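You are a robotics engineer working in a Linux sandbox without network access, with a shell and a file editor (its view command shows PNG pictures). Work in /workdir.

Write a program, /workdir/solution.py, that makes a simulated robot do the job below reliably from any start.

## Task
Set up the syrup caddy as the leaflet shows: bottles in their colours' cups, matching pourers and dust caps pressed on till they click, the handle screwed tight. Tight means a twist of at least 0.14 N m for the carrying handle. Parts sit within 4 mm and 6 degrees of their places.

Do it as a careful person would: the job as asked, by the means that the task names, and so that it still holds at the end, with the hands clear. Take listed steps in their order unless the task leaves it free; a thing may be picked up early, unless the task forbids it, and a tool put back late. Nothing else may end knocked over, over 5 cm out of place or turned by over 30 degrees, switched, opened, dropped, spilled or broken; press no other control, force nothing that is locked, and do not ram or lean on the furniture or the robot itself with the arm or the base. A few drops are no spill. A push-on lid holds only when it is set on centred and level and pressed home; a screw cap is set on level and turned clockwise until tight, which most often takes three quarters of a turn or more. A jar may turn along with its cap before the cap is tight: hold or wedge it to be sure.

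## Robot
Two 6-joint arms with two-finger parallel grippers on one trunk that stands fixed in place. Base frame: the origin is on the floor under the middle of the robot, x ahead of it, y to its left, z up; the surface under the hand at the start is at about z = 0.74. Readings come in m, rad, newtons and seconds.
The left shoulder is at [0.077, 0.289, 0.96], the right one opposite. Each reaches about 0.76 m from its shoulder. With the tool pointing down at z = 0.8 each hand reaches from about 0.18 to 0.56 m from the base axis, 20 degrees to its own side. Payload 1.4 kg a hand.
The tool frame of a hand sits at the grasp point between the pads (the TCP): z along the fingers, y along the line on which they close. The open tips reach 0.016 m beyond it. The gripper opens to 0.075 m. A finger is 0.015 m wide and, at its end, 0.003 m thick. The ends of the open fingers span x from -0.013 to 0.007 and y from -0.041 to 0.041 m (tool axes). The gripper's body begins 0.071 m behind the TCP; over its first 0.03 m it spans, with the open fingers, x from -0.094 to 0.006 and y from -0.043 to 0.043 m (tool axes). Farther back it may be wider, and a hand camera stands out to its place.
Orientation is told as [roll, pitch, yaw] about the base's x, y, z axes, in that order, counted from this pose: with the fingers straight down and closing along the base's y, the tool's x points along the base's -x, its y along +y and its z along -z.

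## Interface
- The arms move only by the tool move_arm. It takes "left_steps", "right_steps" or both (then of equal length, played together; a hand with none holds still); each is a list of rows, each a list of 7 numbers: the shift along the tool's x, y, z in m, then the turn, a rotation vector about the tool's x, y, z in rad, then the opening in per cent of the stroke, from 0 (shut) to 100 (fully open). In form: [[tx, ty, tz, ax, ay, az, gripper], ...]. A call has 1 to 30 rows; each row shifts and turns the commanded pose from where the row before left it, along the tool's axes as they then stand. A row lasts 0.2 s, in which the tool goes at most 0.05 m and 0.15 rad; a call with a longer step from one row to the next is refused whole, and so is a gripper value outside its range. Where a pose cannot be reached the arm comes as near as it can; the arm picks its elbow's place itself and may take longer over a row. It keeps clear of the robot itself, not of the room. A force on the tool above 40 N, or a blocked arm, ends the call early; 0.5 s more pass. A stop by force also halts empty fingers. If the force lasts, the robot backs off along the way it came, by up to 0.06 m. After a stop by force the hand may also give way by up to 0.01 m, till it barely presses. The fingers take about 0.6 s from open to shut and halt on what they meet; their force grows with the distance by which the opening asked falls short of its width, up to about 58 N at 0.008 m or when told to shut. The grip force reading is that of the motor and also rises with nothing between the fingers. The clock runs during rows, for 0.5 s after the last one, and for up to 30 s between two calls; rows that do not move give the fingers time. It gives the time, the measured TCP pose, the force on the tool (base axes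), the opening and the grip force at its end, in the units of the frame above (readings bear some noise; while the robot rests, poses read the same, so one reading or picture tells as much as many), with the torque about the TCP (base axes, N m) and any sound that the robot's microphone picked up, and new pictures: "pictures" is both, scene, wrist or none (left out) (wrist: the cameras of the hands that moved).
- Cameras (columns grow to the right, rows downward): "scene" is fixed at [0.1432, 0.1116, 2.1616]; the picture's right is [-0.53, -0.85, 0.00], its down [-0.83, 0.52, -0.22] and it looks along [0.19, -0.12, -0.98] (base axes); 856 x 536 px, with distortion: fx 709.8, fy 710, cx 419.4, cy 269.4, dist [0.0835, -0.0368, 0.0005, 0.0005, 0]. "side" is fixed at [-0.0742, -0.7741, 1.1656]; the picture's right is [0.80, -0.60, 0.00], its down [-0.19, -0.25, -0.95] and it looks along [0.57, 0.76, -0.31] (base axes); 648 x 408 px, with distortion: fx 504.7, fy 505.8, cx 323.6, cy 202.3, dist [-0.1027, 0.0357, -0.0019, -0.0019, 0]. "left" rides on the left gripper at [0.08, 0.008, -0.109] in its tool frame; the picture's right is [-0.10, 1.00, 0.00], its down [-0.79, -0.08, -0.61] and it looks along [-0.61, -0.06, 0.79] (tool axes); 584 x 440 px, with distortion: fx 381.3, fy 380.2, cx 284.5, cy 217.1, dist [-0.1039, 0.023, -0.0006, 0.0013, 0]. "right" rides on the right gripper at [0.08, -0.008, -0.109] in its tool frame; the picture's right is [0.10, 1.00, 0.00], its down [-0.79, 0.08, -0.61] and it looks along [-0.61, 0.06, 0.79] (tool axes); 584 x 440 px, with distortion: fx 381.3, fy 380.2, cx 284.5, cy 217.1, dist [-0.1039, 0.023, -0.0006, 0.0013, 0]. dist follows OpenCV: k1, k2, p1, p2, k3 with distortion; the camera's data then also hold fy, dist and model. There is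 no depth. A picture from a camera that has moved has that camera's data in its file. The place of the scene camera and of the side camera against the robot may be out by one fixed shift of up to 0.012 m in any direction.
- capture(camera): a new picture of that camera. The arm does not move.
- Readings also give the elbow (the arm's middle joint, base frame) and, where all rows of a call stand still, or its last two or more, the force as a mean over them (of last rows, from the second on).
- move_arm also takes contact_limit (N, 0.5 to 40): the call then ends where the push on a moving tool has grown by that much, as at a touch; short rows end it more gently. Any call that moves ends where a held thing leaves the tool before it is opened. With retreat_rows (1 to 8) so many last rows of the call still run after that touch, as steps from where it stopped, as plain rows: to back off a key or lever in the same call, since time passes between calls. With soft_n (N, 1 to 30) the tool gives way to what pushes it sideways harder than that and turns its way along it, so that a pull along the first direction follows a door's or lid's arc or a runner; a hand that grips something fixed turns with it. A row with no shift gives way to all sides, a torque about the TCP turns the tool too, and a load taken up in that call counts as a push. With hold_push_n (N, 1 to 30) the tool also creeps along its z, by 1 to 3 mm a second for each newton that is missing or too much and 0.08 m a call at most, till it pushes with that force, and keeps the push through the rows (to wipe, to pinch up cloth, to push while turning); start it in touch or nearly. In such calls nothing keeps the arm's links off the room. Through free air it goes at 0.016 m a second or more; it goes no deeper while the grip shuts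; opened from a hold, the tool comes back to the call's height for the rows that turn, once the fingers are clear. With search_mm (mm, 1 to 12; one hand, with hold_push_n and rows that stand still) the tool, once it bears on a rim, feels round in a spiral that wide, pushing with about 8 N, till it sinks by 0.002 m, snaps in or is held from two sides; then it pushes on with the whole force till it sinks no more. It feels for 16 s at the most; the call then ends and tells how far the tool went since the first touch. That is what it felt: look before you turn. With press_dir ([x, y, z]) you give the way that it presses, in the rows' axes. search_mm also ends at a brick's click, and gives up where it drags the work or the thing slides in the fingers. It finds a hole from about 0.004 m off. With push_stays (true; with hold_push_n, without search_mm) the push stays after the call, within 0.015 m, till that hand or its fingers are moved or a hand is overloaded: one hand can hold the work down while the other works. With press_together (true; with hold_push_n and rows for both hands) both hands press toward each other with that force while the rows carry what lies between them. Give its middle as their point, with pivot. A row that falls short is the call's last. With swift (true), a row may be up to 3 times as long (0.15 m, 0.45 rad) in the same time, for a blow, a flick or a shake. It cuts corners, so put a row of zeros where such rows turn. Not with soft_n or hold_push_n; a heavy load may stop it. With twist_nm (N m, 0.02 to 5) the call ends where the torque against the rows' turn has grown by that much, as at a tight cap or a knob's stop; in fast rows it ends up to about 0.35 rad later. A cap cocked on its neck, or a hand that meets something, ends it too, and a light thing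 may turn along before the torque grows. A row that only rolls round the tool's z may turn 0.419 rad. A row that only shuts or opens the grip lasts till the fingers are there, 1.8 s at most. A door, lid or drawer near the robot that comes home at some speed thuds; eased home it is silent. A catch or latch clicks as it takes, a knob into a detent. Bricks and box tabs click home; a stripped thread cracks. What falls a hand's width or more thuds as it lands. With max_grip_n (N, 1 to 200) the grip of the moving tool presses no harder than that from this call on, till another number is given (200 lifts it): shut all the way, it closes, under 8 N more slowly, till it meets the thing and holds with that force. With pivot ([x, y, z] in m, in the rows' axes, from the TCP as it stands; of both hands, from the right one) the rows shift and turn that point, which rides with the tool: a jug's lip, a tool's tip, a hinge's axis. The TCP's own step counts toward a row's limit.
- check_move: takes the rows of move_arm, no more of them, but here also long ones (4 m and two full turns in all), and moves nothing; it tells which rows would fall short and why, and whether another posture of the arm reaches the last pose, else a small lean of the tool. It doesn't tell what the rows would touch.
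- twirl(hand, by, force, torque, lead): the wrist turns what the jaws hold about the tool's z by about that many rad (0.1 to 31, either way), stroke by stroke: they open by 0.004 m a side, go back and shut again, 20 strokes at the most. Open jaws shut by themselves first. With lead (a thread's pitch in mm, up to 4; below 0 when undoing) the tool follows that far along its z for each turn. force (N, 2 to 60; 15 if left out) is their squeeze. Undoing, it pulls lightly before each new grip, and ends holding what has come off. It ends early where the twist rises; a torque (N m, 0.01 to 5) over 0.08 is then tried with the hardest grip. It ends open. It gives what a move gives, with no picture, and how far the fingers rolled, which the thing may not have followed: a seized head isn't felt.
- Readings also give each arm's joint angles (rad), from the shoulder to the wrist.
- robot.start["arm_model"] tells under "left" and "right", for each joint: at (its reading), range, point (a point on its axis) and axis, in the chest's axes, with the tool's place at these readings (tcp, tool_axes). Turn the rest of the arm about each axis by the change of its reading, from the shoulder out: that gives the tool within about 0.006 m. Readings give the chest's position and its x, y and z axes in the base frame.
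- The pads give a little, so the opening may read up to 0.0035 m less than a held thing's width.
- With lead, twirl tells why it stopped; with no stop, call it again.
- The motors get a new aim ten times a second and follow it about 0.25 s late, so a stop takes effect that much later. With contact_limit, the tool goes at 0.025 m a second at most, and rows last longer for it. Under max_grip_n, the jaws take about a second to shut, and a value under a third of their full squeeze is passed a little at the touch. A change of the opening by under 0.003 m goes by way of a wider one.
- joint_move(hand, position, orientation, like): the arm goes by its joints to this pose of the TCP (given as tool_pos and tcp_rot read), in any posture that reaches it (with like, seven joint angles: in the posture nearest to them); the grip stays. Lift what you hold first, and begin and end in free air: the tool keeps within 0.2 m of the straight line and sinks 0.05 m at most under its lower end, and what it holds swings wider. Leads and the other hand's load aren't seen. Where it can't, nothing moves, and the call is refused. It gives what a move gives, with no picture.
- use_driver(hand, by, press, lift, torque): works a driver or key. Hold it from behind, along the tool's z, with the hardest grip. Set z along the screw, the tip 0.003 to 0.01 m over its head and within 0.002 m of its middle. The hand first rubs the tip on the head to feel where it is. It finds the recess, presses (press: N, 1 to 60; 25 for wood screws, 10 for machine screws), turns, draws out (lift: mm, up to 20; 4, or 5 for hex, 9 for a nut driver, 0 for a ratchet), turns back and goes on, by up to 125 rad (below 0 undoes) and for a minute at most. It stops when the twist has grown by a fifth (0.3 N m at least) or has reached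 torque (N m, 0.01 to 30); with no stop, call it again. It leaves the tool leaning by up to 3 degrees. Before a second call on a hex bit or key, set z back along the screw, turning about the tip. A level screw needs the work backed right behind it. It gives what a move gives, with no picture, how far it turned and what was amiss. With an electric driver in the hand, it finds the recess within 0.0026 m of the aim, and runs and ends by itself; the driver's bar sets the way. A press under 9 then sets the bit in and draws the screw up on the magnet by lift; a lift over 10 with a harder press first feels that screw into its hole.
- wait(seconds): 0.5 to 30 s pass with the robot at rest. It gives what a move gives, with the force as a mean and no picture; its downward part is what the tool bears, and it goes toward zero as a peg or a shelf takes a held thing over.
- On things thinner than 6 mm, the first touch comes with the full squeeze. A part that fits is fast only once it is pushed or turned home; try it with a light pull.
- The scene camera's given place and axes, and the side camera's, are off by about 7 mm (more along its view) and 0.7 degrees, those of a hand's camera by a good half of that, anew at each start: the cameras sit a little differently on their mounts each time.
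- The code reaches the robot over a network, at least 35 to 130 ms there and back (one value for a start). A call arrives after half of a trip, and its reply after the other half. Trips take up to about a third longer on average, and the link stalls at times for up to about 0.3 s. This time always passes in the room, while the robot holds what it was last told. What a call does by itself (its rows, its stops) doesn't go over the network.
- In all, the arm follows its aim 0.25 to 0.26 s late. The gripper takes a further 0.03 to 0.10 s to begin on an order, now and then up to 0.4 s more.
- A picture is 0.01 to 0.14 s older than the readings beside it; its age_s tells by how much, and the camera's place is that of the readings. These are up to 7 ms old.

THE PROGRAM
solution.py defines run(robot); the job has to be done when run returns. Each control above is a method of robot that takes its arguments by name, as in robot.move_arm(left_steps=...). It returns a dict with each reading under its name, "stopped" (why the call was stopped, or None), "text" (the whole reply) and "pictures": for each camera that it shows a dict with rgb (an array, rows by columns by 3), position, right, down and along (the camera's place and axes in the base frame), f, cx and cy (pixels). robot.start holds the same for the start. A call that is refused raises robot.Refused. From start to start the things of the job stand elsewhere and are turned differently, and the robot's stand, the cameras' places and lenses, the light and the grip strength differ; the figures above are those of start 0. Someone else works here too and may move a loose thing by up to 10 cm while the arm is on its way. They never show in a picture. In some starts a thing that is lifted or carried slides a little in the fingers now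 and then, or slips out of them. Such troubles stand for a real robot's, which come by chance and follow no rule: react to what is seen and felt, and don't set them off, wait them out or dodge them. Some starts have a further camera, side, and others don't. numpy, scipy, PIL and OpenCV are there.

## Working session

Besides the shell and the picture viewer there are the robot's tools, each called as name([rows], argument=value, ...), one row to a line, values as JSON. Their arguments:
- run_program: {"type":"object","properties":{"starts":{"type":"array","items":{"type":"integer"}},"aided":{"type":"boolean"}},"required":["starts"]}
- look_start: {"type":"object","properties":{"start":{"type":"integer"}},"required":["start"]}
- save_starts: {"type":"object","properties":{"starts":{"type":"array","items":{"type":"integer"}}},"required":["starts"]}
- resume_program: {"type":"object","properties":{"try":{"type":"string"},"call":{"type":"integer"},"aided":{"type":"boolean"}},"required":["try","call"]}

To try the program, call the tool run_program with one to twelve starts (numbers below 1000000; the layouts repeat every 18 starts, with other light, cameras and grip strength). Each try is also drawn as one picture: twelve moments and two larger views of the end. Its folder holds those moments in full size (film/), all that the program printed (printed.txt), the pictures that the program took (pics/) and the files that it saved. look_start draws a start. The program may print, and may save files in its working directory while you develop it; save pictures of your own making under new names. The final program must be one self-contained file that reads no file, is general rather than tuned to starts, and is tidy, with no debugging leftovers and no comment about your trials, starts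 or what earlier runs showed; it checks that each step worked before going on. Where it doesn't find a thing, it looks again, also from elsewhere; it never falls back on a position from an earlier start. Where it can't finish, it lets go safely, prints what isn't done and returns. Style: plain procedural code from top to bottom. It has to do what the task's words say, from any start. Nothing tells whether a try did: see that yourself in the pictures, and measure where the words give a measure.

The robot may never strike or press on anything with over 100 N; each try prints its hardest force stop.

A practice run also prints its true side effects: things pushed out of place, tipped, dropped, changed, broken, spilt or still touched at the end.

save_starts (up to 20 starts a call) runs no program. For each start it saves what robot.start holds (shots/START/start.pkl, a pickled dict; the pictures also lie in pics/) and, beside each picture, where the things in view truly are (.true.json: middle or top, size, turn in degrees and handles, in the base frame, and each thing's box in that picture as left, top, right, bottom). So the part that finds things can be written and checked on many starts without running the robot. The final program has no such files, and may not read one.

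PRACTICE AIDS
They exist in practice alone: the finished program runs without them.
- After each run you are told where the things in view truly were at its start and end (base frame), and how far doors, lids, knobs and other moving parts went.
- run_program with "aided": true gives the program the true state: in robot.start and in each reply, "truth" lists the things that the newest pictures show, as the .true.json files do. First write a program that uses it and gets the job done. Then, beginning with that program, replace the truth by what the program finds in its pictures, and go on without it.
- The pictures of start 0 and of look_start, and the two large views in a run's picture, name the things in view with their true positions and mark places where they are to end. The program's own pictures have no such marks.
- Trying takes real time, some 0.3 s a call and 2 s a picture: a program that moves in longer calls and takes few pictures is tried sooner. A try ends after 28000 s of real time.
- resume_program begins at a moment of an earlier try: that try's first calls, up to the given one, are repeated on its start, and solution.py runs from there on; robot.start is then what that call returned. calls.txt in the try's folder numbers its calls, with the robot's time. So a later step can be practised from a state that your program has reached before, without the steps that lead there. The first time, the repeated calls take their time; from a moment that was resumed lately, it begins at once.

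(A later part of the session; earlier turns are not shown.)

```bash
cd /workdir && cat src/d_skills.py
```

```text
# ---------------------------------------------------------------- looking

def take_view(robot, camera):
    """A new picture, taken after the arms have come to rest."""
    take_readings(robot.wait(seconds=0.5))
    return make_view(camera, robot.capture(camera=camera)["pictures"][camera])


def shows(support, name):
    """Whether a thing, with all that rides on it, was seen where it should be."""
    return np.mean([support[rider] for rider in riders(name) if rider in support] or [0]) > 0.2


def confirm(view, name):
    """Refines the filter with a view. Tells whether a thing was in sight; if so, it must be near its place."""
    for doubt in (4, 12, 0):
        support = match(view)
        vs_truth(name)  # dbg
        if shows(support, name) or not any(rider in support for rider in riders(name)):
            return shows(support, name)
        loosen(lineage(name)[-1], spread_of(doubt, 0, 0, doubt / 2), frame(place_of(name)))
    raise Trouble(f"the {name} is not where it was")


def look(robot, camera, name):
    return confirm(take_view(robot, camera), name)


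def lookout(hand, place, yaw, lean, back, height):
    """A pose from which a hand's camera sees a place on the table."""
    return drawn_in(hand, tool_pose(place - back * heading(yaw) + height * UP, yaw, lean))


def overviews(robot):
    """Views over the table: from above with the arms out of the way, then from one hand after the other."""
    for hand in HANDS:
        park(robot, hand)
    yield take_view(robot, "scene")
    for hand, side in HANDS.items():
        for yaw in (0, -35 * DEG * side):
            travel(robot, hand, tool_pose([0.28, 0.27 * side, 1.0], yaw, 15 * DEG))
            yield take_view(robot, hand)
        yield take_view(robot, "scene")
        park(robot, hand)


def survey(robot):
    """Finds all that stands on the table, wherever it is now."""
    missing = [name for name in ["caddy", "rack"] + [colour + " bottle" for colour in COLOURS]
               if name not in NODE or NODE[name]["parent"] is None and not NODE[name].get("fallen")]
    for view in overviews(robot):
        missing = [name for name in missing if not find(view, name)]
        match(view)
        if not missing:
            return
    raise Trouble("can't find the " + " and the ".join(missing))


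def inspect(robot, hand, name, place):
    """Looks at a place from several sides. Tells whether two looks in a row showed a fallen part."""
    points, seen = hull(hand, STROKE), 0
    add_node(name, None, frame(np.r_[place[:2], floor_under(place)[1]]), spread_of(20))
    for swing in (0, 30, -30, 0):
        yaw = bearing_of(hand, place) + swing * DEG * HANDS[hand]
        poses = [lookout(hand, place, yaw, 15 * DEG, 0.75 * height - 0.03, height) for height in np.arange(0.06, 0.25, 0.02)]
        for pose in poses:
            if reachable(hand, pose) and clearance(carry(pose, points), obstacles(hand)) > 25 * MM:
                travel(robot, hand, pose)
                view = take_view(robot, hand)
                if not seen:
                    find_resting(view, name, place)
                seen = seen + 1 if match(view).get(name, 0) > 0.45 else 0
                vs_truth(name)  # dbg
                break
        if seen == 2:
            return True
    return False


def find_fallen(robot, name):
    """Finds where and how a part that slipped out has come to rest."""
    fell = pose_of(name)
    places = patches(next(overviews(robot)), name, fell[:3, 3])
    places = [place for place in places if np.linalg.norm(place - fell[:3, 3]) < 0.3]
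    note("patches", np.round(places[:4], 3).tolist(), "fell", fell[:3, 3].round(3))  # dbg
    if not any(inspect(robot, hand_for(name), name, place) for place in places[:1] + [fell[:3, 3]] + places[1:3]):
        add_node(name, None, fell, spread_of(20))
        raise Trouble(f"can't find the {name}")


def calibrate(robot, hand):
    """Finds how far an arm's readings are off and how its camera sits."""
    park(robot, "left")
    caddy, views = place_of("caddy"), [make_view(hand, robot.start["pictures"][hand]), take_view(robot, hand)]
    for swing, lean, back, height in ((15, 15, 0.13, 0.17), (-20, 25, 0.12, 0.16)):
        yaw = bearing_of(hand, caddy) + swing * DEG * HANDS[hand]
        travel(robot, hand, lookout(hand, caddy, yaw, lean * DEG, back, height))
        views.append(take_view(robot, hand))
        confirm(views[-1], "caddy")
    match_fingertips(views, hand)


# ---------------------------------------------------------------- taking

PAD = np.array([3, 0, 11]) * MM
# How each part is gripped: the pads' height on it, the openings that hold it and that clear it (mm), the force (N).
GRIPS = {"cup": (11, (48, 57), 75, 30), "bottle": (58, (38, 47), 64, 200), "pourer": (39, (3, 27), 32, 200),
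         "cap": (11, (10, 19), 34, 200), "handle": (188, (28, 37), 54, 200)}


def hand_for(name):
    return "left" if NODE[name]["kind"] == "bottle" else "right"


def grip_point(name, pose):
    return carry(pose, GRIPS[NODE[name]["kind"]][0] * MM * UP)


def grip_pose(name, pose, yaw, lean):
    return tool_pose(grip_point(name, pose), yaw, lean) @ frame(-PAD)


def best_yaw(hand, name, lean, pose, rise, parent):
    """How good the best way is to hold a part with this lean at a pose on some parent, and its yaw.

    Room around the hand counts most, then a free view of the part and a straight wrist.
    """
    points, around = hull(hand, GRIPS[NODE[name]["kind"]][2] * MM), obstacles(hand, [name] + lineage(parent))
    best, line_of_sight = (-np.inf, None), np.linspace(NODE[hand + " camera"]["pose"][:3, 3], PAD, 15)
    for swing in sorted(np.arange(-60, 61, 6) * DEG, key=abs):
        yaw = bearing_of(hand, pose[:3, 3]) + swing
        tool, cost = grip_pose(name, pose, yaw, lean), 6 * MM * abs(swing)
        if best[0] >= ROOM - cost:
            break
        if reachable(hand, tool) and reachable(hand, raised(tool, rise)):
            cost += np.clip(3 * MM - 0.3 * clearance(carry(tool, line_of_sight), around), 0, 6 * MM)
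            best = max(best, (min(clearance(carry(tool, points), around), ROOM) - cost, yaw), key=lambda pair: pair[0])
    return best


def choose_lean(hand, name, stops):
    """How good the best lean is for all (pose, rise, parent) stops of a part, that lean and the first yaw."""
    best = (-np.inf, None, None)
    for lean in np.arange(30 if name == "handle" else 20, 51, 5) * DEG:
        cost = 12 * MM * (lean - 20 * DEG)
        if best[0] < ROOM - cost:
            scores, yaws = zip(*[best_yaw(hand, name, lean, *stop) for stop in stops])
            best = max(best, (min(scores) - cost, lean, yaws[0]), key=lambda choice: choice[0])
    note("lean", name, None if best[1] is None else (round(best[1] / DEG), round(best[2] / DEG), round(best[0] * 1e3)))  # dbg
    return best


def choose_grip(hand, name, stops):
    """The yaw and the lean to grip a part with."""
    score, lean, yaw = choose_lean(hand, name, stops)
    if score < -6 * MM:
        raise Trouble(f"there is no room to grip the {name}")
    return yaw, lean


def centre_in_fingers(hand, name):
    """Tells the filter that the part's axis runs midway between the pads."""
    point, across = grip_point(name, pose_of(name)), pose_of(hand)[:3, 1]
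    rates = np.r_[across, np.cross(point, across)] @ (motion_of(name) - motion_of(hand))
    tell([rates], [across @ (place_of(hand) - point)], 0.5 * MM)


def grips(hand, name):
    least, most = GRIPS[NODE[name]["kind"]][1]
    return least < ARM[hand]["opening"] / MM < most


def close_on(robot, hand, name, yaw, lean):
    settle(robot, hand, grip_pose(name, pose_of(name), yaw, lean), PAD, 1 * MM)
    set_grip(robot, hand, 0, GRIPS[NODE[name]["kind"]][3])
    note("gripped", name, ARM[hand]["opening"], (gap(grip_pose(name, pose_of(name), yaw, lean), pose_of(hand)) * 1e3).round(1))  # dbg
    if not grips(hand, name):
        raise Trouble(f"the fingers missed the {name}")


def seize(robot, hand, name, yaw, lean):
    """Goes to a part in stages, making sure after each that it is still there, and grips it."""
    def short_of_it(back, up):
        return drawn_in(hand, raised(grip_pose(name, pose_of(name), yaw, lean) @ frame(-back * MM * UP), up * MM))

    ARM[hand]["grip"] = GRIPS[NODE[name]["kind"]][2] * MM
    travel(robot, hand, short_of_it(50, 30))
    loosen(lineage(name)[-1], spread_of(3), frame(place_of(name)))
    seen = [look(robot, hand, name)]
    for stage in ([(20, 21)], [(0, 15), (0, 2)]):
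        move(robot, hand, [short_of_it(*stop) for stop in stage], 5 * MM, contact_limit=20)
        seen.append(look(robot, hand, name))
    if not any(seen):
        raise Trouble(f"the {name} is hidden from the hand's camera")
    close_on(robot, hand, name, yaw, lean)


def lift(robot, hand, name, height):
    """Raises the gripped part straight up, and sees how it sits in the fingers."""
    attach(name, hand)
    start = pose_of(hand)
    for rise in np.linspace(0, height, 2 + int(height / (20 * MM)))[1:]:
        shift(robot, hand, gap(pose_of(hand), raised(start, rise)))
    askew = abs(NODE[name]["pose"][1, 2]) / DEG
    loosen(name, spread_of(1, 0.7, max(2, askew)), frame(grip_point(name, pose_of(name)), pose_of(name)[:3, :3]))
    centre_in_fingers(hand, name)
    sight(robot, hand, name, [hand])


def take(robot, hand, name, *stop):
    """Lifts a standing part off its place, held in a way that suits its next stop."""
    height, parent = 95 * MM if name == "handle" else 30 * MM, NODE[name]["parent"]
    seize(robot, hand, name, *choose_grip(hand, name, [(pose_of(name), height + 10 * MM, parent), stop]))
    NODE[name].update(home=(parent, NODE[name]["pose"]), fallen=False)
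    lift(robot, hand, name, height)


def sight(robot, hand, name, cameras, empty=None):
    """Sees how a part sits in the fingers now. Gives the best support that each thing had."""
    if not grips(hand, name):
        raise Trouble(f"the {name} slipped out of the fingers")
    loosen(name, np.array([0.7 * MM, 0, 0.7 * MM, 0, 1 * DEG, 0]), pose_of(hand) @ frame(PAD))
    support = {}
    for camera in cameras:
        view = take_view(robot, camera)
        if camera == hand:
            find_slide(view, name)
        for seen, share in match(view).items():
            support[seen] = max(share, support.get(seen, 0))
        if name == "handle" and match_rod(view, None if camera == hand else empty):
            support[name] = 1
    vs_truth(name)  # dbg
    note("   in hand", (carry(inverse(pose_of(hand)), grip_point(name, pose_of(name))) * 1e3).round(1), round(np.arctan2(NODE[name]["pose"][0, 2], -NODE[name]["pose"][2, 2]) / DEG, 1))  # dbg
    if not shows(support, name) or np.linalg.norm(grip_point(name, NODE[name]["pose"]) - PAD) > 20 * MM:
        raise Trouble(f"the {name} has shifted in the fingers")
    return support


# ---------------------------------------------------------------- setting in

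# Each part's seat: what it sits on, its height there and how far above that they first meet (mm), the push (N).
SEATS = {"bottle": ("cup", 0, 22, 4), "pourer": ("bottle", 102.2, 20, 14), "cap": ("pourer", 51.4, 19, 14),
         "handle": ("caddy", 24.1, 11.5, 4)}


def base_of(name):
    return f"{NODE[name]['colour']} {SEATS[NODE[name]['kind']][0]}".strip()


def seat_of(name):
    return pose_of(base_of(name)) @ frame(SEATS[NODE[name]["kind"]][1] * MM * UP)


def off_seat(name):
    """A part's pose as seen from its seat."""
    return inverse(seat_of(name)) @ pose_of(name)


def holding_pose(hand, name, target, yaw):
    """The tool's pose that puts the held part at a target, with the fingers pointing along a yaw."""
    part, tool = pose_of(name), pose_of(hand)
    axes = turn(np.cross(part[:3, 2], target[:3, 2])) @ tool[:3, :3]
    axes = turn(target[:3, 2] * (yaw + np.pi / 2 - np.arctan2(axes[1, 1], axes[0, 1]))) @ axes
    return frame(target[:3, 3], axes) @ frame(-NODE[name]["pose"][:3, 3])


def yaw_for(hand, name, *stop):
    """The best yaw to bring a held part down at a stop."""
    lean = np.arctan2(-NODE[name]["pose"][0, 2], -NODE[name]["pose"][2, 2])
    score, yaw = best_yaw(hand, name, lean, *stop)
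    if score < -6 * MM:
        raise Trouble(f"there is no room to set the {name} down")
    return yaw


def give(hand, point, force):
    """How far the command must lie from the tool for a point of it to push with a force."""
    moves = forward(hand, ARM[hand]["joints"])[1]
    return moves @ (moves.T @ np.r_[force, np.cross(point - place_of(hand), force)] / JOINT_STIFFNESS)


def lower(robot, hand, name, seat, yaw, most):
    """Lowers the held part along a seat's axis till it clicks or bears with some force. Tells whether it clicked.

    Far above the seat it pushes only lightly, since there it can only have met a rim.
    """
    arm, axis, tip = ARM[hand], seat[:3, 2], frame(NODE[name]["pose"][:3, 3])
    free, push = [arm["force"] @ axis], 0
    for _ in range(100 if name == "handle" else 45):
        height = carry(inverse(seat), place_of(name))[2]
        if push > (most if height < 7 * MM else min(most, 6)) or height < -7 * MM:
            break
        miss = gap(pose_of(hand) @ tip, holding_pose(hand, name, seat @ frame(height * UP), yaw) @ tip)
        if push > 2.5:
            text = shift(robot, hand, 0.4 * miss + give(hand, place_of(name), -2 * axis))
        else:
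            down = (2.5 if height > 7 * MM and name != "handle" else 1.2) * MM * axis
            text = shift(robot, hand, 0.5 * miss - np.r_[down, 0, 0, 0], place_of(name))
        push = arm["force"] @ axis - np.median(free)
        if push < 2.5 and height > 4 * MM:
            free.append(arm["force"] @ axis)
        note("  lower", (carry(inverse(seat), place_of(name)) * 1e3).round(1), "tilt %.1f push %.1f" % (tilt(pose_of(name)) / DEG, push), "F", arm["force"].round(1), "lag", (gap(arm["read"], arm["aim"]) * 1e3).round(1), arm["opening"])  # dbg
        if "snap" in text:
            return True
    return False


def back_off(robot, hand):
    move(robot, hand, [drawn_in(hand, raised(pose_of(hand) @ frame(-back * MM * UP), up * MM)) for back, up in ((0, 15), (40, 30))])


def let_go(robot, hand, name, parent):
    """Takes the push off a part and opens the fingers."""
    shift(robot, hand, give(hand, place_of(name), 0.8 * ARM[hand]["force"] * UP))
    attach(name, parent)
    set_grip(robot, hand, GRIPS[NODE[name]["kind"]][2] * MM)
    loosen(name, spread_of(1, 1, 1.5))


def put_down(robot, hand, name, parent, pose):
    """Sets the held part down at a pose on the table or on another thing."""
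    rise = 95 * MM if name == "handle" else 25 * MM
    yaw = yaw_for(hand, name, pose_of(parent) @ pose, rise + 5 * MM, parent)
    travel(robot, hand, holding_pose(hand, name, raised(pose_of(parent) @ pose, rise), yaw))
    match(take_view(robot, hand))
    lower(robot, hand, name, pose_of(parent) @ pose, yaw, 4)
    let_go(robot, hand, name, parent)
    back_off(robot, hand)
    look(robot, hand, name)
< truncated lines 332-343 >
...a pourer or a dust cap on."""
    kind, base = NODE[name]["kind"], base_of(name)
    hand, cameras = hand_for(name), ["left"] if kind == "bottle" else ["right", "left"]
    depth, most = SEATS[kind][2] * MM, SEATS[kind][3]
    if name not in riders(hand) and tilt(pose_of(name)) > 45 * DEG:
        take_lying(robot, hand, name)
    if hand == "right":
        watch(robot, -55 * DEG, 30 * DEG, 0.19, 0.15)
    if name not in riders(hand):
        take(robot, hand, name, seat_of(name), depth + 25 * MM, base)
    yaw = yaw_for(hand, name, seat_of(name), depth + 20 * MM, base)
    travel(robot, hand, holding_pose(hand, name, raised(seat_of(name), depth + 16 * MM), yaw))
    for _ in range(3):
        if not shows(sight(robot, hand, name, cameras), "caddy"):
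            raise Trouble("the caddy is not where it was")
        shift(robot, hand, gap(pose_of(hand), holding_pose(hand, name, raised(seat_of(name), depth + 6 * MM), yaw)))
        sight(robot, hand, name, cameras)
        settle(robot, hand, holding_pose(hand, name, raised(seat_of(name), depth + 3 * MM), yaw), NODE[name]["pose"][:3, 3], 0.7 * MM)
        clicked = lower(robot, hand, name, seat_of(name), yaw, most)
        if clicked or kind == "bottle" and off_seat(name)[2, 3] < 6 * MM:
            break
        move(robot, hand, [raised(pose_of(hand), depth + 12 * MM - off_seat(name)[2, 3])], 5 * MM)
    else:
        raise Trouble(f"the {name} won't go home")
    let_go(robot, hand, name, base)
    back_off(robot, hand)
    seen = [shows(match(take_view(robot, camera)), name) for camera in cameras]
    vs_truth(name)  # dbg
    note("RESULT", name, seen, (off_seat(name)[:3, 3] * 1e3).round(1), round(tilt(off_seat(name)) / DEG, 1))  # dbg
    if not any(seen) or np.linalg.norm(off_seat(name)[:3, 3]) > 4 * MM or tilt(off_seat(name)) > 6 * DEG:
        raise Trouble(f"the {name} doesn't sit right")
    finish(name)


def finish(name):
    """Notes a part as done. A bottle has some play in its cup; the other parts have none."""
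    play = off_seat(name)[:3, 3] * [1, 1, 0] if NODE[name]["kind"] == "bottle" else np.zeros(3)
    add_node(name, base_of(name), frame(play + SEATS[NODE[name]["kind"]][1] * MM * UP), spread_of(0.6 if play.any() else 0.2, 0.3, 0.2))
    NODE[name]["done"] = True


def is_done(name):
    return name in NODE and "done" in NODE[name]


# ---------------------------------------------------------------- taking a part that lies on its side

def has_room(hand, name, pose, yaw, lean):
    """Whether a part at a pose can be gripped and lifted in this way."""
    tool, points = grip_pose(name, pose, yaw, lean), hull(hand, GRIPS[NODE[name]["kind"]][2] * MM)
    return (reachable(hand, tool) and reachable(hand, raised(tool, 70 * MM))
            and clearance(carry(tool, points), obstacles(hand, [name])) > -2 * MM)


def righting_grip(pose):
    """The yaw and the lean that hold a lying part at the slant at which it can be set upright."""
    return np.arctan2(pose[1, 2], pose[0, 2]), 60 * DEG - tilt(pose)


def lay_out(robot, hand, name):
    """Moves and turns a lying part till there is room for the righting grip."""
    pose, along = pose_of(name), righting_grip(pose_of(name))[0]
    point, around = grip_point(name, pose), obstacles(hand, [name])
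    drop = (floor_under(point)[1] - TABLE) * UP
    spots = [point - drop] + [np.array([x, y * HANDS[hand], (point - drop)[2]]) for y in (0.18, 0.26, 0.34) for x in (0.33, 0.37)]
    for spot in spots:
        for angle in sorted(np.arange(-90, 91, 15) * DEG, key=abs):
            laid = frame(spot, turn(angle * UP)) @ frame(-point) @ pose
            yaw, lean = righting_grip(laid)
            if (all(has_room(hand, name, laid, yaw + play * DEG, lean) for play in (-12, 12))
                    and clearance(carry(raised(laid, 10 * MM), skin(name)), around) > 5 * MM):
                for yaw, lean in [(along + half, lean * DEG) for lean in (10, 25, -10) for half in (0, np.pi)]:
                    if has_room(hand, name, pose, yaw, lean) and has_room(hand, name, laid, yaw + angle, lean):
                        note("lay out", spot.round(3), round(angle / DEG), round(yaw / DEG), round(lean / DEG))  # dbg
                        seize(robot, hand, name, yaw, lean)
                        goal = frame(spot, turn(angle * UP)) @ frame(-point) @ pose_of(hand)
                        lift(robot, hand, name, 30 * MM)
                        travel(robot, hand, raised(goal, 30 * MM))
                        move(robot, hand, [goal], 5 * MM)
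                        settle(robot, hand, goal, PAD, 1 * MM)
                        let_go(robot, hand, name, None)
                        back_off(robot, hand)
                        return look(robot, hand, name)
    raise Trouble(f"there is no room to grip the {name} where it lies")


def take_lying(robot, hand, name):
    """Picks up a lying part and turns the hand back to its usual pose. A bottle is then stood on the table."""
    if not has_room(hand, name, pose_of(name), *righting_grip(pose_of(name))):
        lay_out(robot, hand, name)
    seize(robot, hand, name, *righting_grip(pose_of(name)))
    lift(robot, hand, name, 50 * MM)
    park(robot, hand)
    if hand == "left":
        put_down(robot, hand, name, *NODE[name]["home"])


# ---------------------------------------------------------------- bringing the caddy within both arms' reach

def distance_to_line(place, start, end):
    way = end - start
    return np.linalg.norm(start + way * np.clip((place - start) @ way / max(way @ way, 1e-9), 0, 1) - place)


def loose_bottles():
    return [name for name in things() if NODE[name]["kind"] == "bottle" and NODE[name]["parent"] is None]


def work_spot():
    """The place nearest to the middle of both arms' reach to which the caddy can slide past the rack."""
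    middle = np.r_[np.mean([arm["points"][0, :2] for arm in ARM.values()], 0) + [0.345, 0], TABLE]
    rim, rack = np.array(circle(CADDY_RADIUS, 48, 20 * MM * UP)), [("rack", inverse(pose_of("rack")))]
    wanted = min(15 * MM, clearance(place_of("caddy") + rim, rack) - 2 * MM)
    spots = [middle + [x, y, 0] for x in np.arange(-0.02, 0.1, 0.01) for y in np.arange(-0.1, 0.14, 0.01)]
    for spot in sorted(spots, key=lambda spot: np.linalg.norm(spot - middle)):
        if all(clearance(place + rim, rack) >= wanted for place in np.linspace(place_of("caddy"), spot, 12)):
            return spot
    raise Trouble("the rack is in the caddy's way")


def free_place(name, spot):
    """A pose on the table for a bottle, clear of the others and of the caddy's way to a spot."""
    shoulder = ARM["left"]["points"][0] * [1, 1, 0] + TABLE * UP
    places = [shoulder + reach * heading(angle * DEG) for reach in (0.33, 0.37, 0.41, 0.45) for angle in range(-24, 25, 4)]
    places = [place for place in places if distance_to_line(place, place_of("caddy"), spot) > CADDY_RADIUS + 70 * MM
              and all(np.linalg.norm(place - place_of(other)) > 90 * MM for other in loose_bottles() if other != name)]
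    if not places:
        raise Trouble(f"there is no free place for the {name}")
    return frame(min(places, key=lambda place: np.linalg.norm(place - place_of(name))))


def bring_caddy(robot):
    """Slides the caddy to the work spot by its leading cup."""
    spot = work_spot()
    for name in riders("left") + loose_bottles():
        room = min(CADDY_RADIUS + 37 * MM, np.linalg.norm(place_of(name) - place_of("caddy")) - 2 * MM)
        if not riders("left") and distance_to_line(place_of(name), place_of("caddy"), spot) < room:
            park(robot, "right")
            take(robot, "left", name, free_place(name, spot), 30 * MM, None)
        if riders("left"):
            put_down(robot, "left", name, None, free_place(name, spot))
    park(robot, "left")
    if np.linalg.norm(spot - place_of("caddy")) > 15 * MM:
        cup = max((colour + " cup" for colour in COLOURS), key=lambda name: place_of(name) @ (spot - place_of("caddy")))
        seize(robot, "right", cup, *choose_grip("right", cup, [(pose_of(cup), 20 * MM, "caddy")]))
        start = place_of("right")
        move(robot, "right", [frame(spot - place_of("caddy")) @ pose_of("right")], 8 * MM)
        command(robot, "right", [ARM["right"]["read"]])
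        NODE["caddy"]["pose"] = frame((place_of("right") - start) * [1, 1, 0]) @ pose_of("caddy")
        set_grip(robot, "right", STROKE)
        move(robot, "right", [raised(pose_of("right"), 30 * MM), raised(pose_of("right") @ frame(-30 * MM * UP), 60 * MM)])
        survey(robot)
        note("caddy off spot", ((place_of("caddy") - spot) * 1e3).round(1))  # dbg
        if np.linalg.norm(spot - place_of("caddy")) > 20 * MM:
            raise Trouble("the caddy did not come along")
    park(robot, "right")


def fit_next_bottle(robot):
    """Fits the bottle in hand, or else, of those that there is room to fit, the one with the farthest cup."""
    def merit(name):
        stops = [(pose_of(name), 40 * MM, None), (seat_of(name), 47 * MM, base_of(name))]
        return (min(6 * MM, choose_lean("left", name, stops)[0]),
                np.linalg.norm(place_of(base_of(name)) - ARM["left"]["points"][0]))

    waiting = [colour + " bottle" for colour in COLOURS if not is_done(colour + " bottle")]
    fit(robot, max(riders("left") or waiting, key=merit))


# ---------------------------------------------------------------- the handle

SWING = 48 * DEG


def insert_handle(robot):
    """Sets the handle's stud into the nut, watched by the left camera through a gap between two bottles."""
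    name, hand, caddy = "handle", "right", place_of("caddy")
    depth, most = SEATS[name][2] * MM, SEATS[name][3]
    gaps = [np.arctan2(*(place_of(colour + " cup") - caddy)[1::-1]) for colour in COLOURS]
    watch(robot, min(gaps, key=lambda yaw: abs(yaw + 55 * DEG)), 25 * DEG, 0.17, 0.10)
    empty = take_view(robot, "left")
    match(empty)
    if name not in riders(hand):
        take(robot, hand, name, seat_of(name), 100 * MM, "caddy")
    above, bearing = raised(seat_of(name), depth + 30 * MM), bearing_of(hand, caddy)
    travel(robot, hand, holding_pose(hand, name, above, bearing))
    sight(robot, hand, name, [hand, "left"], empty)
    yaws = [bearing] + [yaw for yaw in bearing + np.linspace(0, SWING, 7)
                        if reachable(hand, holding_pose(hand, name, raised(above, 10 * MM), yaw))]
    move(robot, hand, [holding_pose(hand, name, raised(above, -12 * MM), yaw) for yaw in yaws])
    for _ in range(4):
        if not shows(sight(robot, hand, name, [hand, "left"], empty), "caddy"):
            raise Trouble("the caddy is not where it was")
        shift(robot, hand, gap(pose_of(hand), holding_pose(hand, name, raised(seat_of(name), depth + 8 * MM), yaws[-1])))
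        sight(robot, hand, name, [hand, "left"], empty)
        settle(robot, hand, holding_pose(hand, name, raised(seat_of(name), depth + 3 * MM), yaws[-1]), NODE[name]["pose"][:3, 3], 0.7 * MM)
        lower(robot, hand, name, seat_of(name), yaws[-1], most)
        note("RESULT stud", (off_seat(name)[:3, 3] * 1e3).round(1))  # dbg
        if 0 < off_seat(name)[2, 3] < depth - 3.5 * MM:
            return
        move(robot, hand, [raised(pose_of(hand), depth + 14 * MM - off_seat(name)[2, 3])], 5 * MM)
    raise Trouble("the handle's stud won't go into the nut")


def twist(robot, torques):
    """Turns the held handle clockwise for one stroke, upright and pushed down lightly. Tells whether it is tight.

    Tight is a torque well above those read so far, which are kept in a list.
    """
    name, hand, arm = "handle", "right", ARM["right"]
    yaw = np.arctan2(-pose_of(hand)[0, 1], pose_of(hand)[1, 1])
    goals = [holding_pose(hand, name, raised(seat_of(name), off_seat(name)[2, 3] - PITCH * angle / (2 * np.pi)), yaw - angle)
             for angle in np.arange(0, yaw - bearing_of(hand, place_of(name)) + SWING + 4 * DEG, 8 * DEG)]
    bias = gap(aim_for(hand, goals[0]), arm["aim"])
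    for goal in goals[1:]:
        if not reachable(hand, raised(goal, 5 * MM)):
            break
        bias += give(hand, carry(goal, PAD), (arm["force"] - 2.5 * UP) * [0.15, 0.15, 0.3])
        command(robot, hand, [nudged(aim_for(hand, goal), bias)], 30 * MM)
        note("turn", len(torques) * 8, (carry(inverse(seat_of("handle")), grip_point("handle", pose_of("handle"))) * 1e3 - [0, 0, 188]).round(1), "tilt %.1f" % (tilt(pose_of("handle")) / DEG), arm["force"], arm["torque"], "lag %.0f" % (gap(arm["read"], arm["aim"])[5] * 1e3), arm["opening"])  # dbg
        torques.append(arm["torque"][2])
        if torques[-1] > np.median(torques + [0]) + 0.35:
            return True
    return False


def holds_a_pull(robot, hand, name):
    """Whether the held part resists a light pull rather than coming up with the hand."""
    start = place_of(hand)[2]
    for _ in range(40):
        shift(robot, hand, give(hand, place_of(name), 1.5 * UP))
        note("pull", round((place_of(hand)[2] - start) * 1e3, 1), ARM[hand]["force"])  # dbg
        if ARM[hand]["force"][2] < -8 or place_of(hand)[2] - start > 10 * MM:
            break
    return ARM[hand]["force"][2] < -8


def screw_handle(robot):
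    """Sets the handle in and turns it, stroke by stroke, till two strokes in a row find it tight."""
    name, hand, torques, tight = "handle", "right", NODE["handle"].setdefault("torques", []), 0
    if NODE[name]["parent"] != "caddy":
        insert_handle(robot)
        checkpoint("in nut")  # dbg
        park(robot, "left")
        try:
            twist(robot, torques)
        finally:
            if not holds_a_pull(robot, hand, name):
                raise Trouble("the handle's thread has not caught")
            let_go(robot, hand, name, "caddy")
    for _ in range(30):
        add_node(name, "caddy", frame((SEATS[name][1] + 3) * MM * UP), spread_of(0.1, 2.5, 0.5))
        bearing = bearing_of(hand, place_of("caddy"))
        lean = next((lean for lean in np.arange(30, 45, 5) * DEG
                     if reachable(hand, raised(grip_pose(name, pose_of(name), bearing + SWING, lean), 30 * MM))), 45 * DEG)
        poses = [grip_pose(name, pose_of(name), bearing + swing, lean) for swing in np.linspace(-SWING / 2, SWING, 4)]
        if np.linalg.norm(place_of(hand) - poses[0][:3, 3]) > 25 * MM:
            travel(robot, hand, raised(poses[0] @ frame(-50 * MM * UP), 10 * MM))
        move(robot, hand, poses, 35 * MM)
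        loosen("caddy", spread_of(1.5, 0, 0, 1.5))
        look(robot, hand, "caddy")
        note("STROKE", _, round(lean / DEG), round(off_seat(name)[2, 3] * 1e3, 1), round(tilt(pose_of(name)) / DEG, 1))  # dbg
        close_on(robot, hand, name, bearing + SWING, lean)
        attach(name, hand)
        try:
            tight = tight + 1 if twist(robot, torques) else 0
        finally:
            let_go(robot, hand, name, "caddy")
        if tight == 2:
            finish(name)
            return back_off(robot, hand)
    raise Trouble("the handle won't get tight")
```

```bash
cd /workdir && cat src/e_job.py; cat ed.py; cat rq.sh
```

```text
# ---------------------------------------------------------------- the job

def recover(robot):
    """Frees the hands of all that they don't hold well, and looks the table over anew."""
    take_readings(robot.wait(seconds=1))
    for hand, arm in ARM.items():
        for name in riders(hand):
            if grips(hand, name):
                move(robot, hand, [drawn_in(hand, raised(pose_of(hand), 30 * MM))], 5 * MM)
                try:
                    sight(robot, hand, name, [hand])
                except Trouble:
                    put_down(robot, hand, name, *NODE[name]["home"])
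            elif name == "handle":
                add_node(name, *NODE[name]["home"], spread_of(1, 1, 1))
            else:
                add_node(name, None, frame(np.r_[place_of(name)[:2], floor_under(place_of(name))[1]]), spread_of(20))
                NODE[name]["fallen"] = True
        if arm["grip"] == 0 and not riders(hand):
            set_grip(robot, hand, min(STROKE, arm["opening"] + 35 * MM))
            move(robot, hand, [drawn_in(hand, raised(pose_of(hand), 30 * MM))], 5 * MM)
    survey(robot)
    for name in things():
        if NODE[name].get("fallen") and NODE[name]["parent"] not in HANDS and not is_done(name):
            find_fallen(robot, name)


def persist(robot, step, *details):
    """Does a step, and where it goes wrong tries it again."""
    checkpoint(f"{step.__name__} {details}")  # dbg
    for attempt in range(5):
        try:
            if attempt:
                recover(robot)
            return step(robot, *details)
        except (Trouble, robot.Refused) as trouble:
            print("Setback:", trouble)
            note("TROUBLE", trouble); robot.capture(camera="scene")  # dbg
    raise Trouble("too many setbacks")


def set_up_caddy(robot):
    if "caddy" not in NODE:  # dbg
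     persist(robot, survey)
     for hand in HANDS:
        persist(robot, calibrate, hand)
     persist(robot, survey)
    if not any(is_done(name) for name in NODE):  # dbg
     persist(robot, bring_caddy)
    while not all(is_done(colour + " bottle") for colour in COLOURS):
        persist(robot, fit_next_bottle)
    farthest_first = sorted(COLOURS, key=lambda colour: -np.linalg.norm(place_of(colour + " cup") - ARM["right"]["points"][0]))
    for kind in ("pourer", "cap"):
        for colour in farthest_first:
            if is_done(f"{colour} {kind}"): continue  # dbg
            persist(robot, fit, f"{colour} {kind}")
    persist(robot, screw_handle)


def clear_away(robot):
    """Puts back what the hands still hold, and draws them clear."""
    for hand in HANDS:
        for name in riders(hand):
            put_down(robot, hand, name, *NODE[name]["home"])
        park(robot, hand)


def run(robot):
    begin(robot.start)
    for stage, details in ((set_up_caddy, ()), (persist, (clear_away,))):
        try:
            stage(robot, *details)
        except Trouble as trouble:
            print("Giving up:", trouble)
    parts = [f"{colour} {kind}" for kind in ("bottle", "pourer", "cap") for colour in COLOURS] + ["handle"]
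    undone = [name for name in parts if not is_done(name)]
    print("Not fitted: " + ", ".join(undone) if undone else "The caddy is set up.")
import glob
def rep(a,b,n=1):
    hit=[f for f in glob.glob('/workdir/src/*.py') if a in open(f).read()]
    assert len(hit)==1,(hit,a[:80]);s=open(hit[0]).read();assert n is None or s.count(a)==n,(s.count(a),a[:80]);open(hit[0],'w').write(s.replace(a,b))
def fun(name,new):
    import re
    hit=[f for f in glob.glob('/workdir/src/[a-y]*.py') if f'\ndef {name}(' in open(f).read()];assert len(hit)==1,(hit,name)
    s=open(hit[0]).read();a=s.index(f'\ndef {name}(')+1;m=re.search(r'\n\n\n',s[a:]);b=a+m.start()+1 if m else len(s)
    if not new.strip(): s=s[:a-2]+s[b:]
    else: s=s[:a]+new.strip('\n')+'\n'+s[b:]
    open(hit[0],'w').write(s)
for d in runs/$1_start*; do echo -n "${d#runs/}: snaps $(grep -ac "heard: snap" $d/notes.txt) tips $(grep -ac 'tips True' $d/notes.txt) pull $(grep -a ' pull ' $d/notes.txt | tail -2 | tr -d '[]' | awk '{printf "%s/%s ", $3, $NF}') rematch: $(grep -a '   look ' $d/notes.txt | awk '{print $1}' | uniq -d | tr '\n' ' ') slides: $(grep -a '   slide ' $d/notes.txt | awk '$3>3.1{printf "%s:%s ",$1,$3}') stud $(grep -a 'RESULT stud' $d/notes.txt | tr -d '[]' | awk '{printf "%s ",$NF}') tight $(grep -a ' turn ' $d/notes.txt | tail -2 | tr -d '[]' | awk '{printf "%s:%s ",$3,$(NF-3)}') lack $(grep -a ' way ' $d/notes.txt | awk '$4>m{m=$4}END{print m}') room $(grep -a ' lean ' $d/notes.txt | grep -av bottle | tr -d ')' | awk 'BEGIN{m=99}$NF<m{m=$NF}END{print m}') hands $(grep -ac 'in hand' $d/notes.txt) $(grep -a 'thud\|crack' $d/notes.txt | cut -c1-40)"; echo; done
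```

```bash
cd /workdir && sed -n 325,346p src/d_skills.py; cat src/z_dev.py; ls; cat exp8.py
```

```text
    yaw = yaw_for(hand, name, pose_of(parent) @ pose, rise + 5 * MM, parent)
    travel(robot, hand, holding_pose(hand, name, raised(pose_of(parent) @ pose, rise), yaw))
    match(take_view(robot, hand))
    lower(robot, hand, name, pose_of(parent) @ pose, yaw, 4)
    let_go(robot, hand, name, parent)
    back_off(robot, hand)
    look(robot, hand, name)


def watch(robot, yaw, lean, back, height):
    """Holds the left hand's camera beside the caddy, as a second eye for the right hand."""
    goal = lookout("left", place_of("caddy"), yaw, lean, back, height)
    if len(between(pose_of("left"), goal, 12 * MM)) > 1:
        ARM["left"]["grip"] = STROKE
        travel(robot, "left", goal)


def fit(robot, name):
    """Sets a bottle in its cup, or presses a pourer or a dust cap on."""
    kind, base = NODE[name]["kind"], base_of(name)
    hand, cameras = hand_for(name), ["left"] if kind == "bottle" else ["right", "left"]
    depth, most = SEATS[kind][2] * MM, SEATS[kind][3]


# ---------------------------------------------------------------- dev tail
import pickle as _pk, zlib as _zl, time as _tm, traceback as _tb, os as _os
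np.set_printoptions(suppress=True, linewidth=220)
_D = {"n": 0, "truth": {}, "txt": None, "log": None, "pic": None}


def note(*a):
    if _D["txt"]:
        print(_D["n"], *a, file=_D["txt"], flush=True)


def _tname(n):
    return {'caddy': 'syrup caddy base'}.get(n, n.replace('bottle', 'syrup bottle').replace('cap', 'dust cap'))


def _state():
    return _zl.compress(_pk.dumps((ARM, NODE, FILTER)), 1)


def checkpoint(tag):
    note("CHECKPOINT", tag)
    open(f"cp_{_D['n']}.bin", "wb").write(_state())


def restore(path):
    for t, s in zip((ARM, NODE, FILTER), _pk.loads(_zl.decompress(open(path, "rb").read()))):
        t.clear(); t.update(s)
    _D["n"] = int(path.split("_")[-1][:-4])


def vs_truth(*names):
    out = []
    for n in names:
        t = _D["truth"].get(_tname(n))
        if t and n in NODE:
            mid = {"caddy": 22, "bottle": 61, "pourer": 35, "cap": 12.4}[NODE[n]["kind"]]
            out.append(f"{n} true {(np.array(t['centre']) * 1e3).astype(int)} tilt {t['tilt']} est-true {((carry(pose_of(n), [0, 0, mid * MM]) - t['centre']) * 1e3).round(1)} est tilt {tilt(pose_of(n)) / DEG:.1f}")
    note("   TRUTH", " | ".join(out))


class _Log:
    def __init__(s, robot):
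        s.r, s.start, s.Refused = robot, robot.start, robot.Refused
        _D["txt"], _D["log"] = open("notes.txt", "w"), open("log.pkl", "wb")
        _pk.dump(dict(n=0, name="start", out=robot.start), _D["log"])

    def __getattr__(s, name):
        fn = getattr(s.r, name)

        def g(**kw):
            out = fn(**kw)
            _D["n"] += 1
            o = dict(out)
            o["pictures"] = {c: {**p, "rgb": cv2.imencode(".png", p["rgb"])[1]} for c, p in out.get("pictures", {}).items()}
            if out.get("pictures"):
                _D["truth"] = {t["name"]: t for t in out.get("truth") or []}
            _pk.dump(dict(n=_D["n"], name=name, kw=kw, out=o, aim={h: ARM[h].get("aim") for h in ARM},
                          state=_state() if out.get("pictures") else None), _D["log"])
            _D["log"].flush()
            extra = [l for l in out["text"].split("\n") if any(w in l.lower() for w in ("click", "thud", "crack", "sound", "heard", "stopped", "short"))]
            if extra or out.get("stopped"):
                note("   !!", out.get("stopped"), extra)
            return out
        return g


_match = match


def match(view, *a, **k):
    t = _tm.process_time()
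    sup = _match(view, *a, **k)
    note("   look", view["camera"][:5], "%.1fs" % (_tm.process_time() - t), " ".join(f"{n[0] if ' ' in n else ''}{n.split()[-1][:3].capitalize()}{min(9, int(x * 10))}" for n, x in sorted(sup.items(), key=lambda p: p[0].split()[::-1])))
    return sup


_run = globals().get("run")


def run(robot):
    robot = _Log(robot)
    t = _tm.time()
    try:
        globals().get("experiment", _run)(robot)
    except Exception:
        note(_tb.format_exc())
        print(_tb.format_exc()[-120:])
    note("END real %.0f s cpu %.0f s" % (_tm.time() - t, _tm.process_time()))
__pycache__
build.py
cal1.py
cal2.py
cal3.pkl
cal3.py
cal4.py
cal5.py
cal6.py
cal7.py
cal8.py
calls.py
dev.py
dr.sh
e1.py
ed.py
exp1.py
exp2.py
exp3.py
exp4.py
exp5.py
exp6.py
exp7.py
exp8.py
jumps.py
kin.py
lag.py
mont.py
ov.py
p1.py
p2.py
p3.py
p4.py
pics
rq.sh
rs.sh
runs
shots
solution.py
src
src_v1
src_v2
src_v3
start0
t1.py
t10.py
t11.py
t12.py
t13.py
t14.py
t15.py
t16.py
t17.py
t18.py
t19.py
t2.py
t20.py
t21.py
t22.py
t3.py
t4.py
t5.py
t6.py
t7.py
t8.py
t9.py
t_survey.py
tab.py
tools.py
v
vis.py
_travel = travel
_DROP = {"todo": set(), "arm": None}


def travel(robot, hand, goal):
    held = riders(hand)
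    if held and held[0] in _DROP["todo"] and np.linalg.norm(goal[:3, 3] - place_of(hand)) > 0.1:
        _DROP["todo"].discard(held[0]); _DROP["arm"] = hand
    return _travel(robot, hand, goal)


def arm_drops(robot, rng):
    mv = robot.move_arm

    def move_arm(**kw):
        hand = _DROP["arm"]
        if hand:
            _DROP["arm"] = None
            rows = kw[hand + "_steps"]; k = int(len(rows) * rng.uniform(0.15, 0.7))
            rows = [list(r) for r in rows[:k + 5]]
            for r in rows[k:k + 2]: r[6] = min(100, 100 * ARM[hand]["opening"] / STROKE + 25)
            out = dict(mv(**{hand + "_steps": rows})); out["stopped"] = "DROPPED " + riders(hand)[0]
            return out
        return mv(**kw)
    robot.move_arm = move_arm


def experiment(robot):
    rng = np.random.default_rng(int(abs(robot.start["left_tool_pos"][1]) * 1e4))
    arm_drops(robot, rng)
    begin(robot.start)
    persist(robot, survey)
    for hand in HANDS: persist(robot, calibrate, hand)
    persist(robot, bring_caddy)
    _DROP["todo"] = {f"{c} {k}" for k, n in (("pourer", 3), ("cap", 3)) for c in rng.permutation(COLOURS)[:n]}
    for i in range(5):
        if i == 4: _DROP["todo"] |= {c + " bottle" for c in COLOURS}
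        try: persist(robot, fit_next_bottle)
        except Trouble: give_up(robot, loose_bottles() + [n for n in things() if NODE[n].get("fallen")])
    order = sorted(COLOURS, key=lambda colour: -np.linalg.norm(place_of(colour + " cup") - ARM["right"]["points"][0]))
    for kind in ("pourer", "cap"):
        for c in order:
            name = f"{c} {kind}"
            if is_done(base_of(name)) and (name in _DROP["todo"] or kind == "pourer"):
                try: persist(robot, fit, name)
                except Trouble: give_up(robot, [name])


def persist(robot, step, *details):
    checkpoint(f"{step.__name__} {details}")
    for attempt in range(3):
        try:
            if attempt: recover(robot)
            return step(robot, *details)
        except (Trouble, robot.Refused) as trouble:
            note("TROUBLE", trouble); checkpoint("trouble")
    raise Trouble("too many")


def give_up(robot, names):
    note("GIVE UP", names)
    for n in names: NODE[n]["fallen"] = False
    for hand in HANDS:
        for n in riders(hand):
            park(robot, hand); set_grip(robot, hand, STROKE); add_node(n, "rack", frame([0, 1, 0]), spread_of(1))
    for n in names:
        if NODE[n]["parent"] is None: attach(n, "scene camera")
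```

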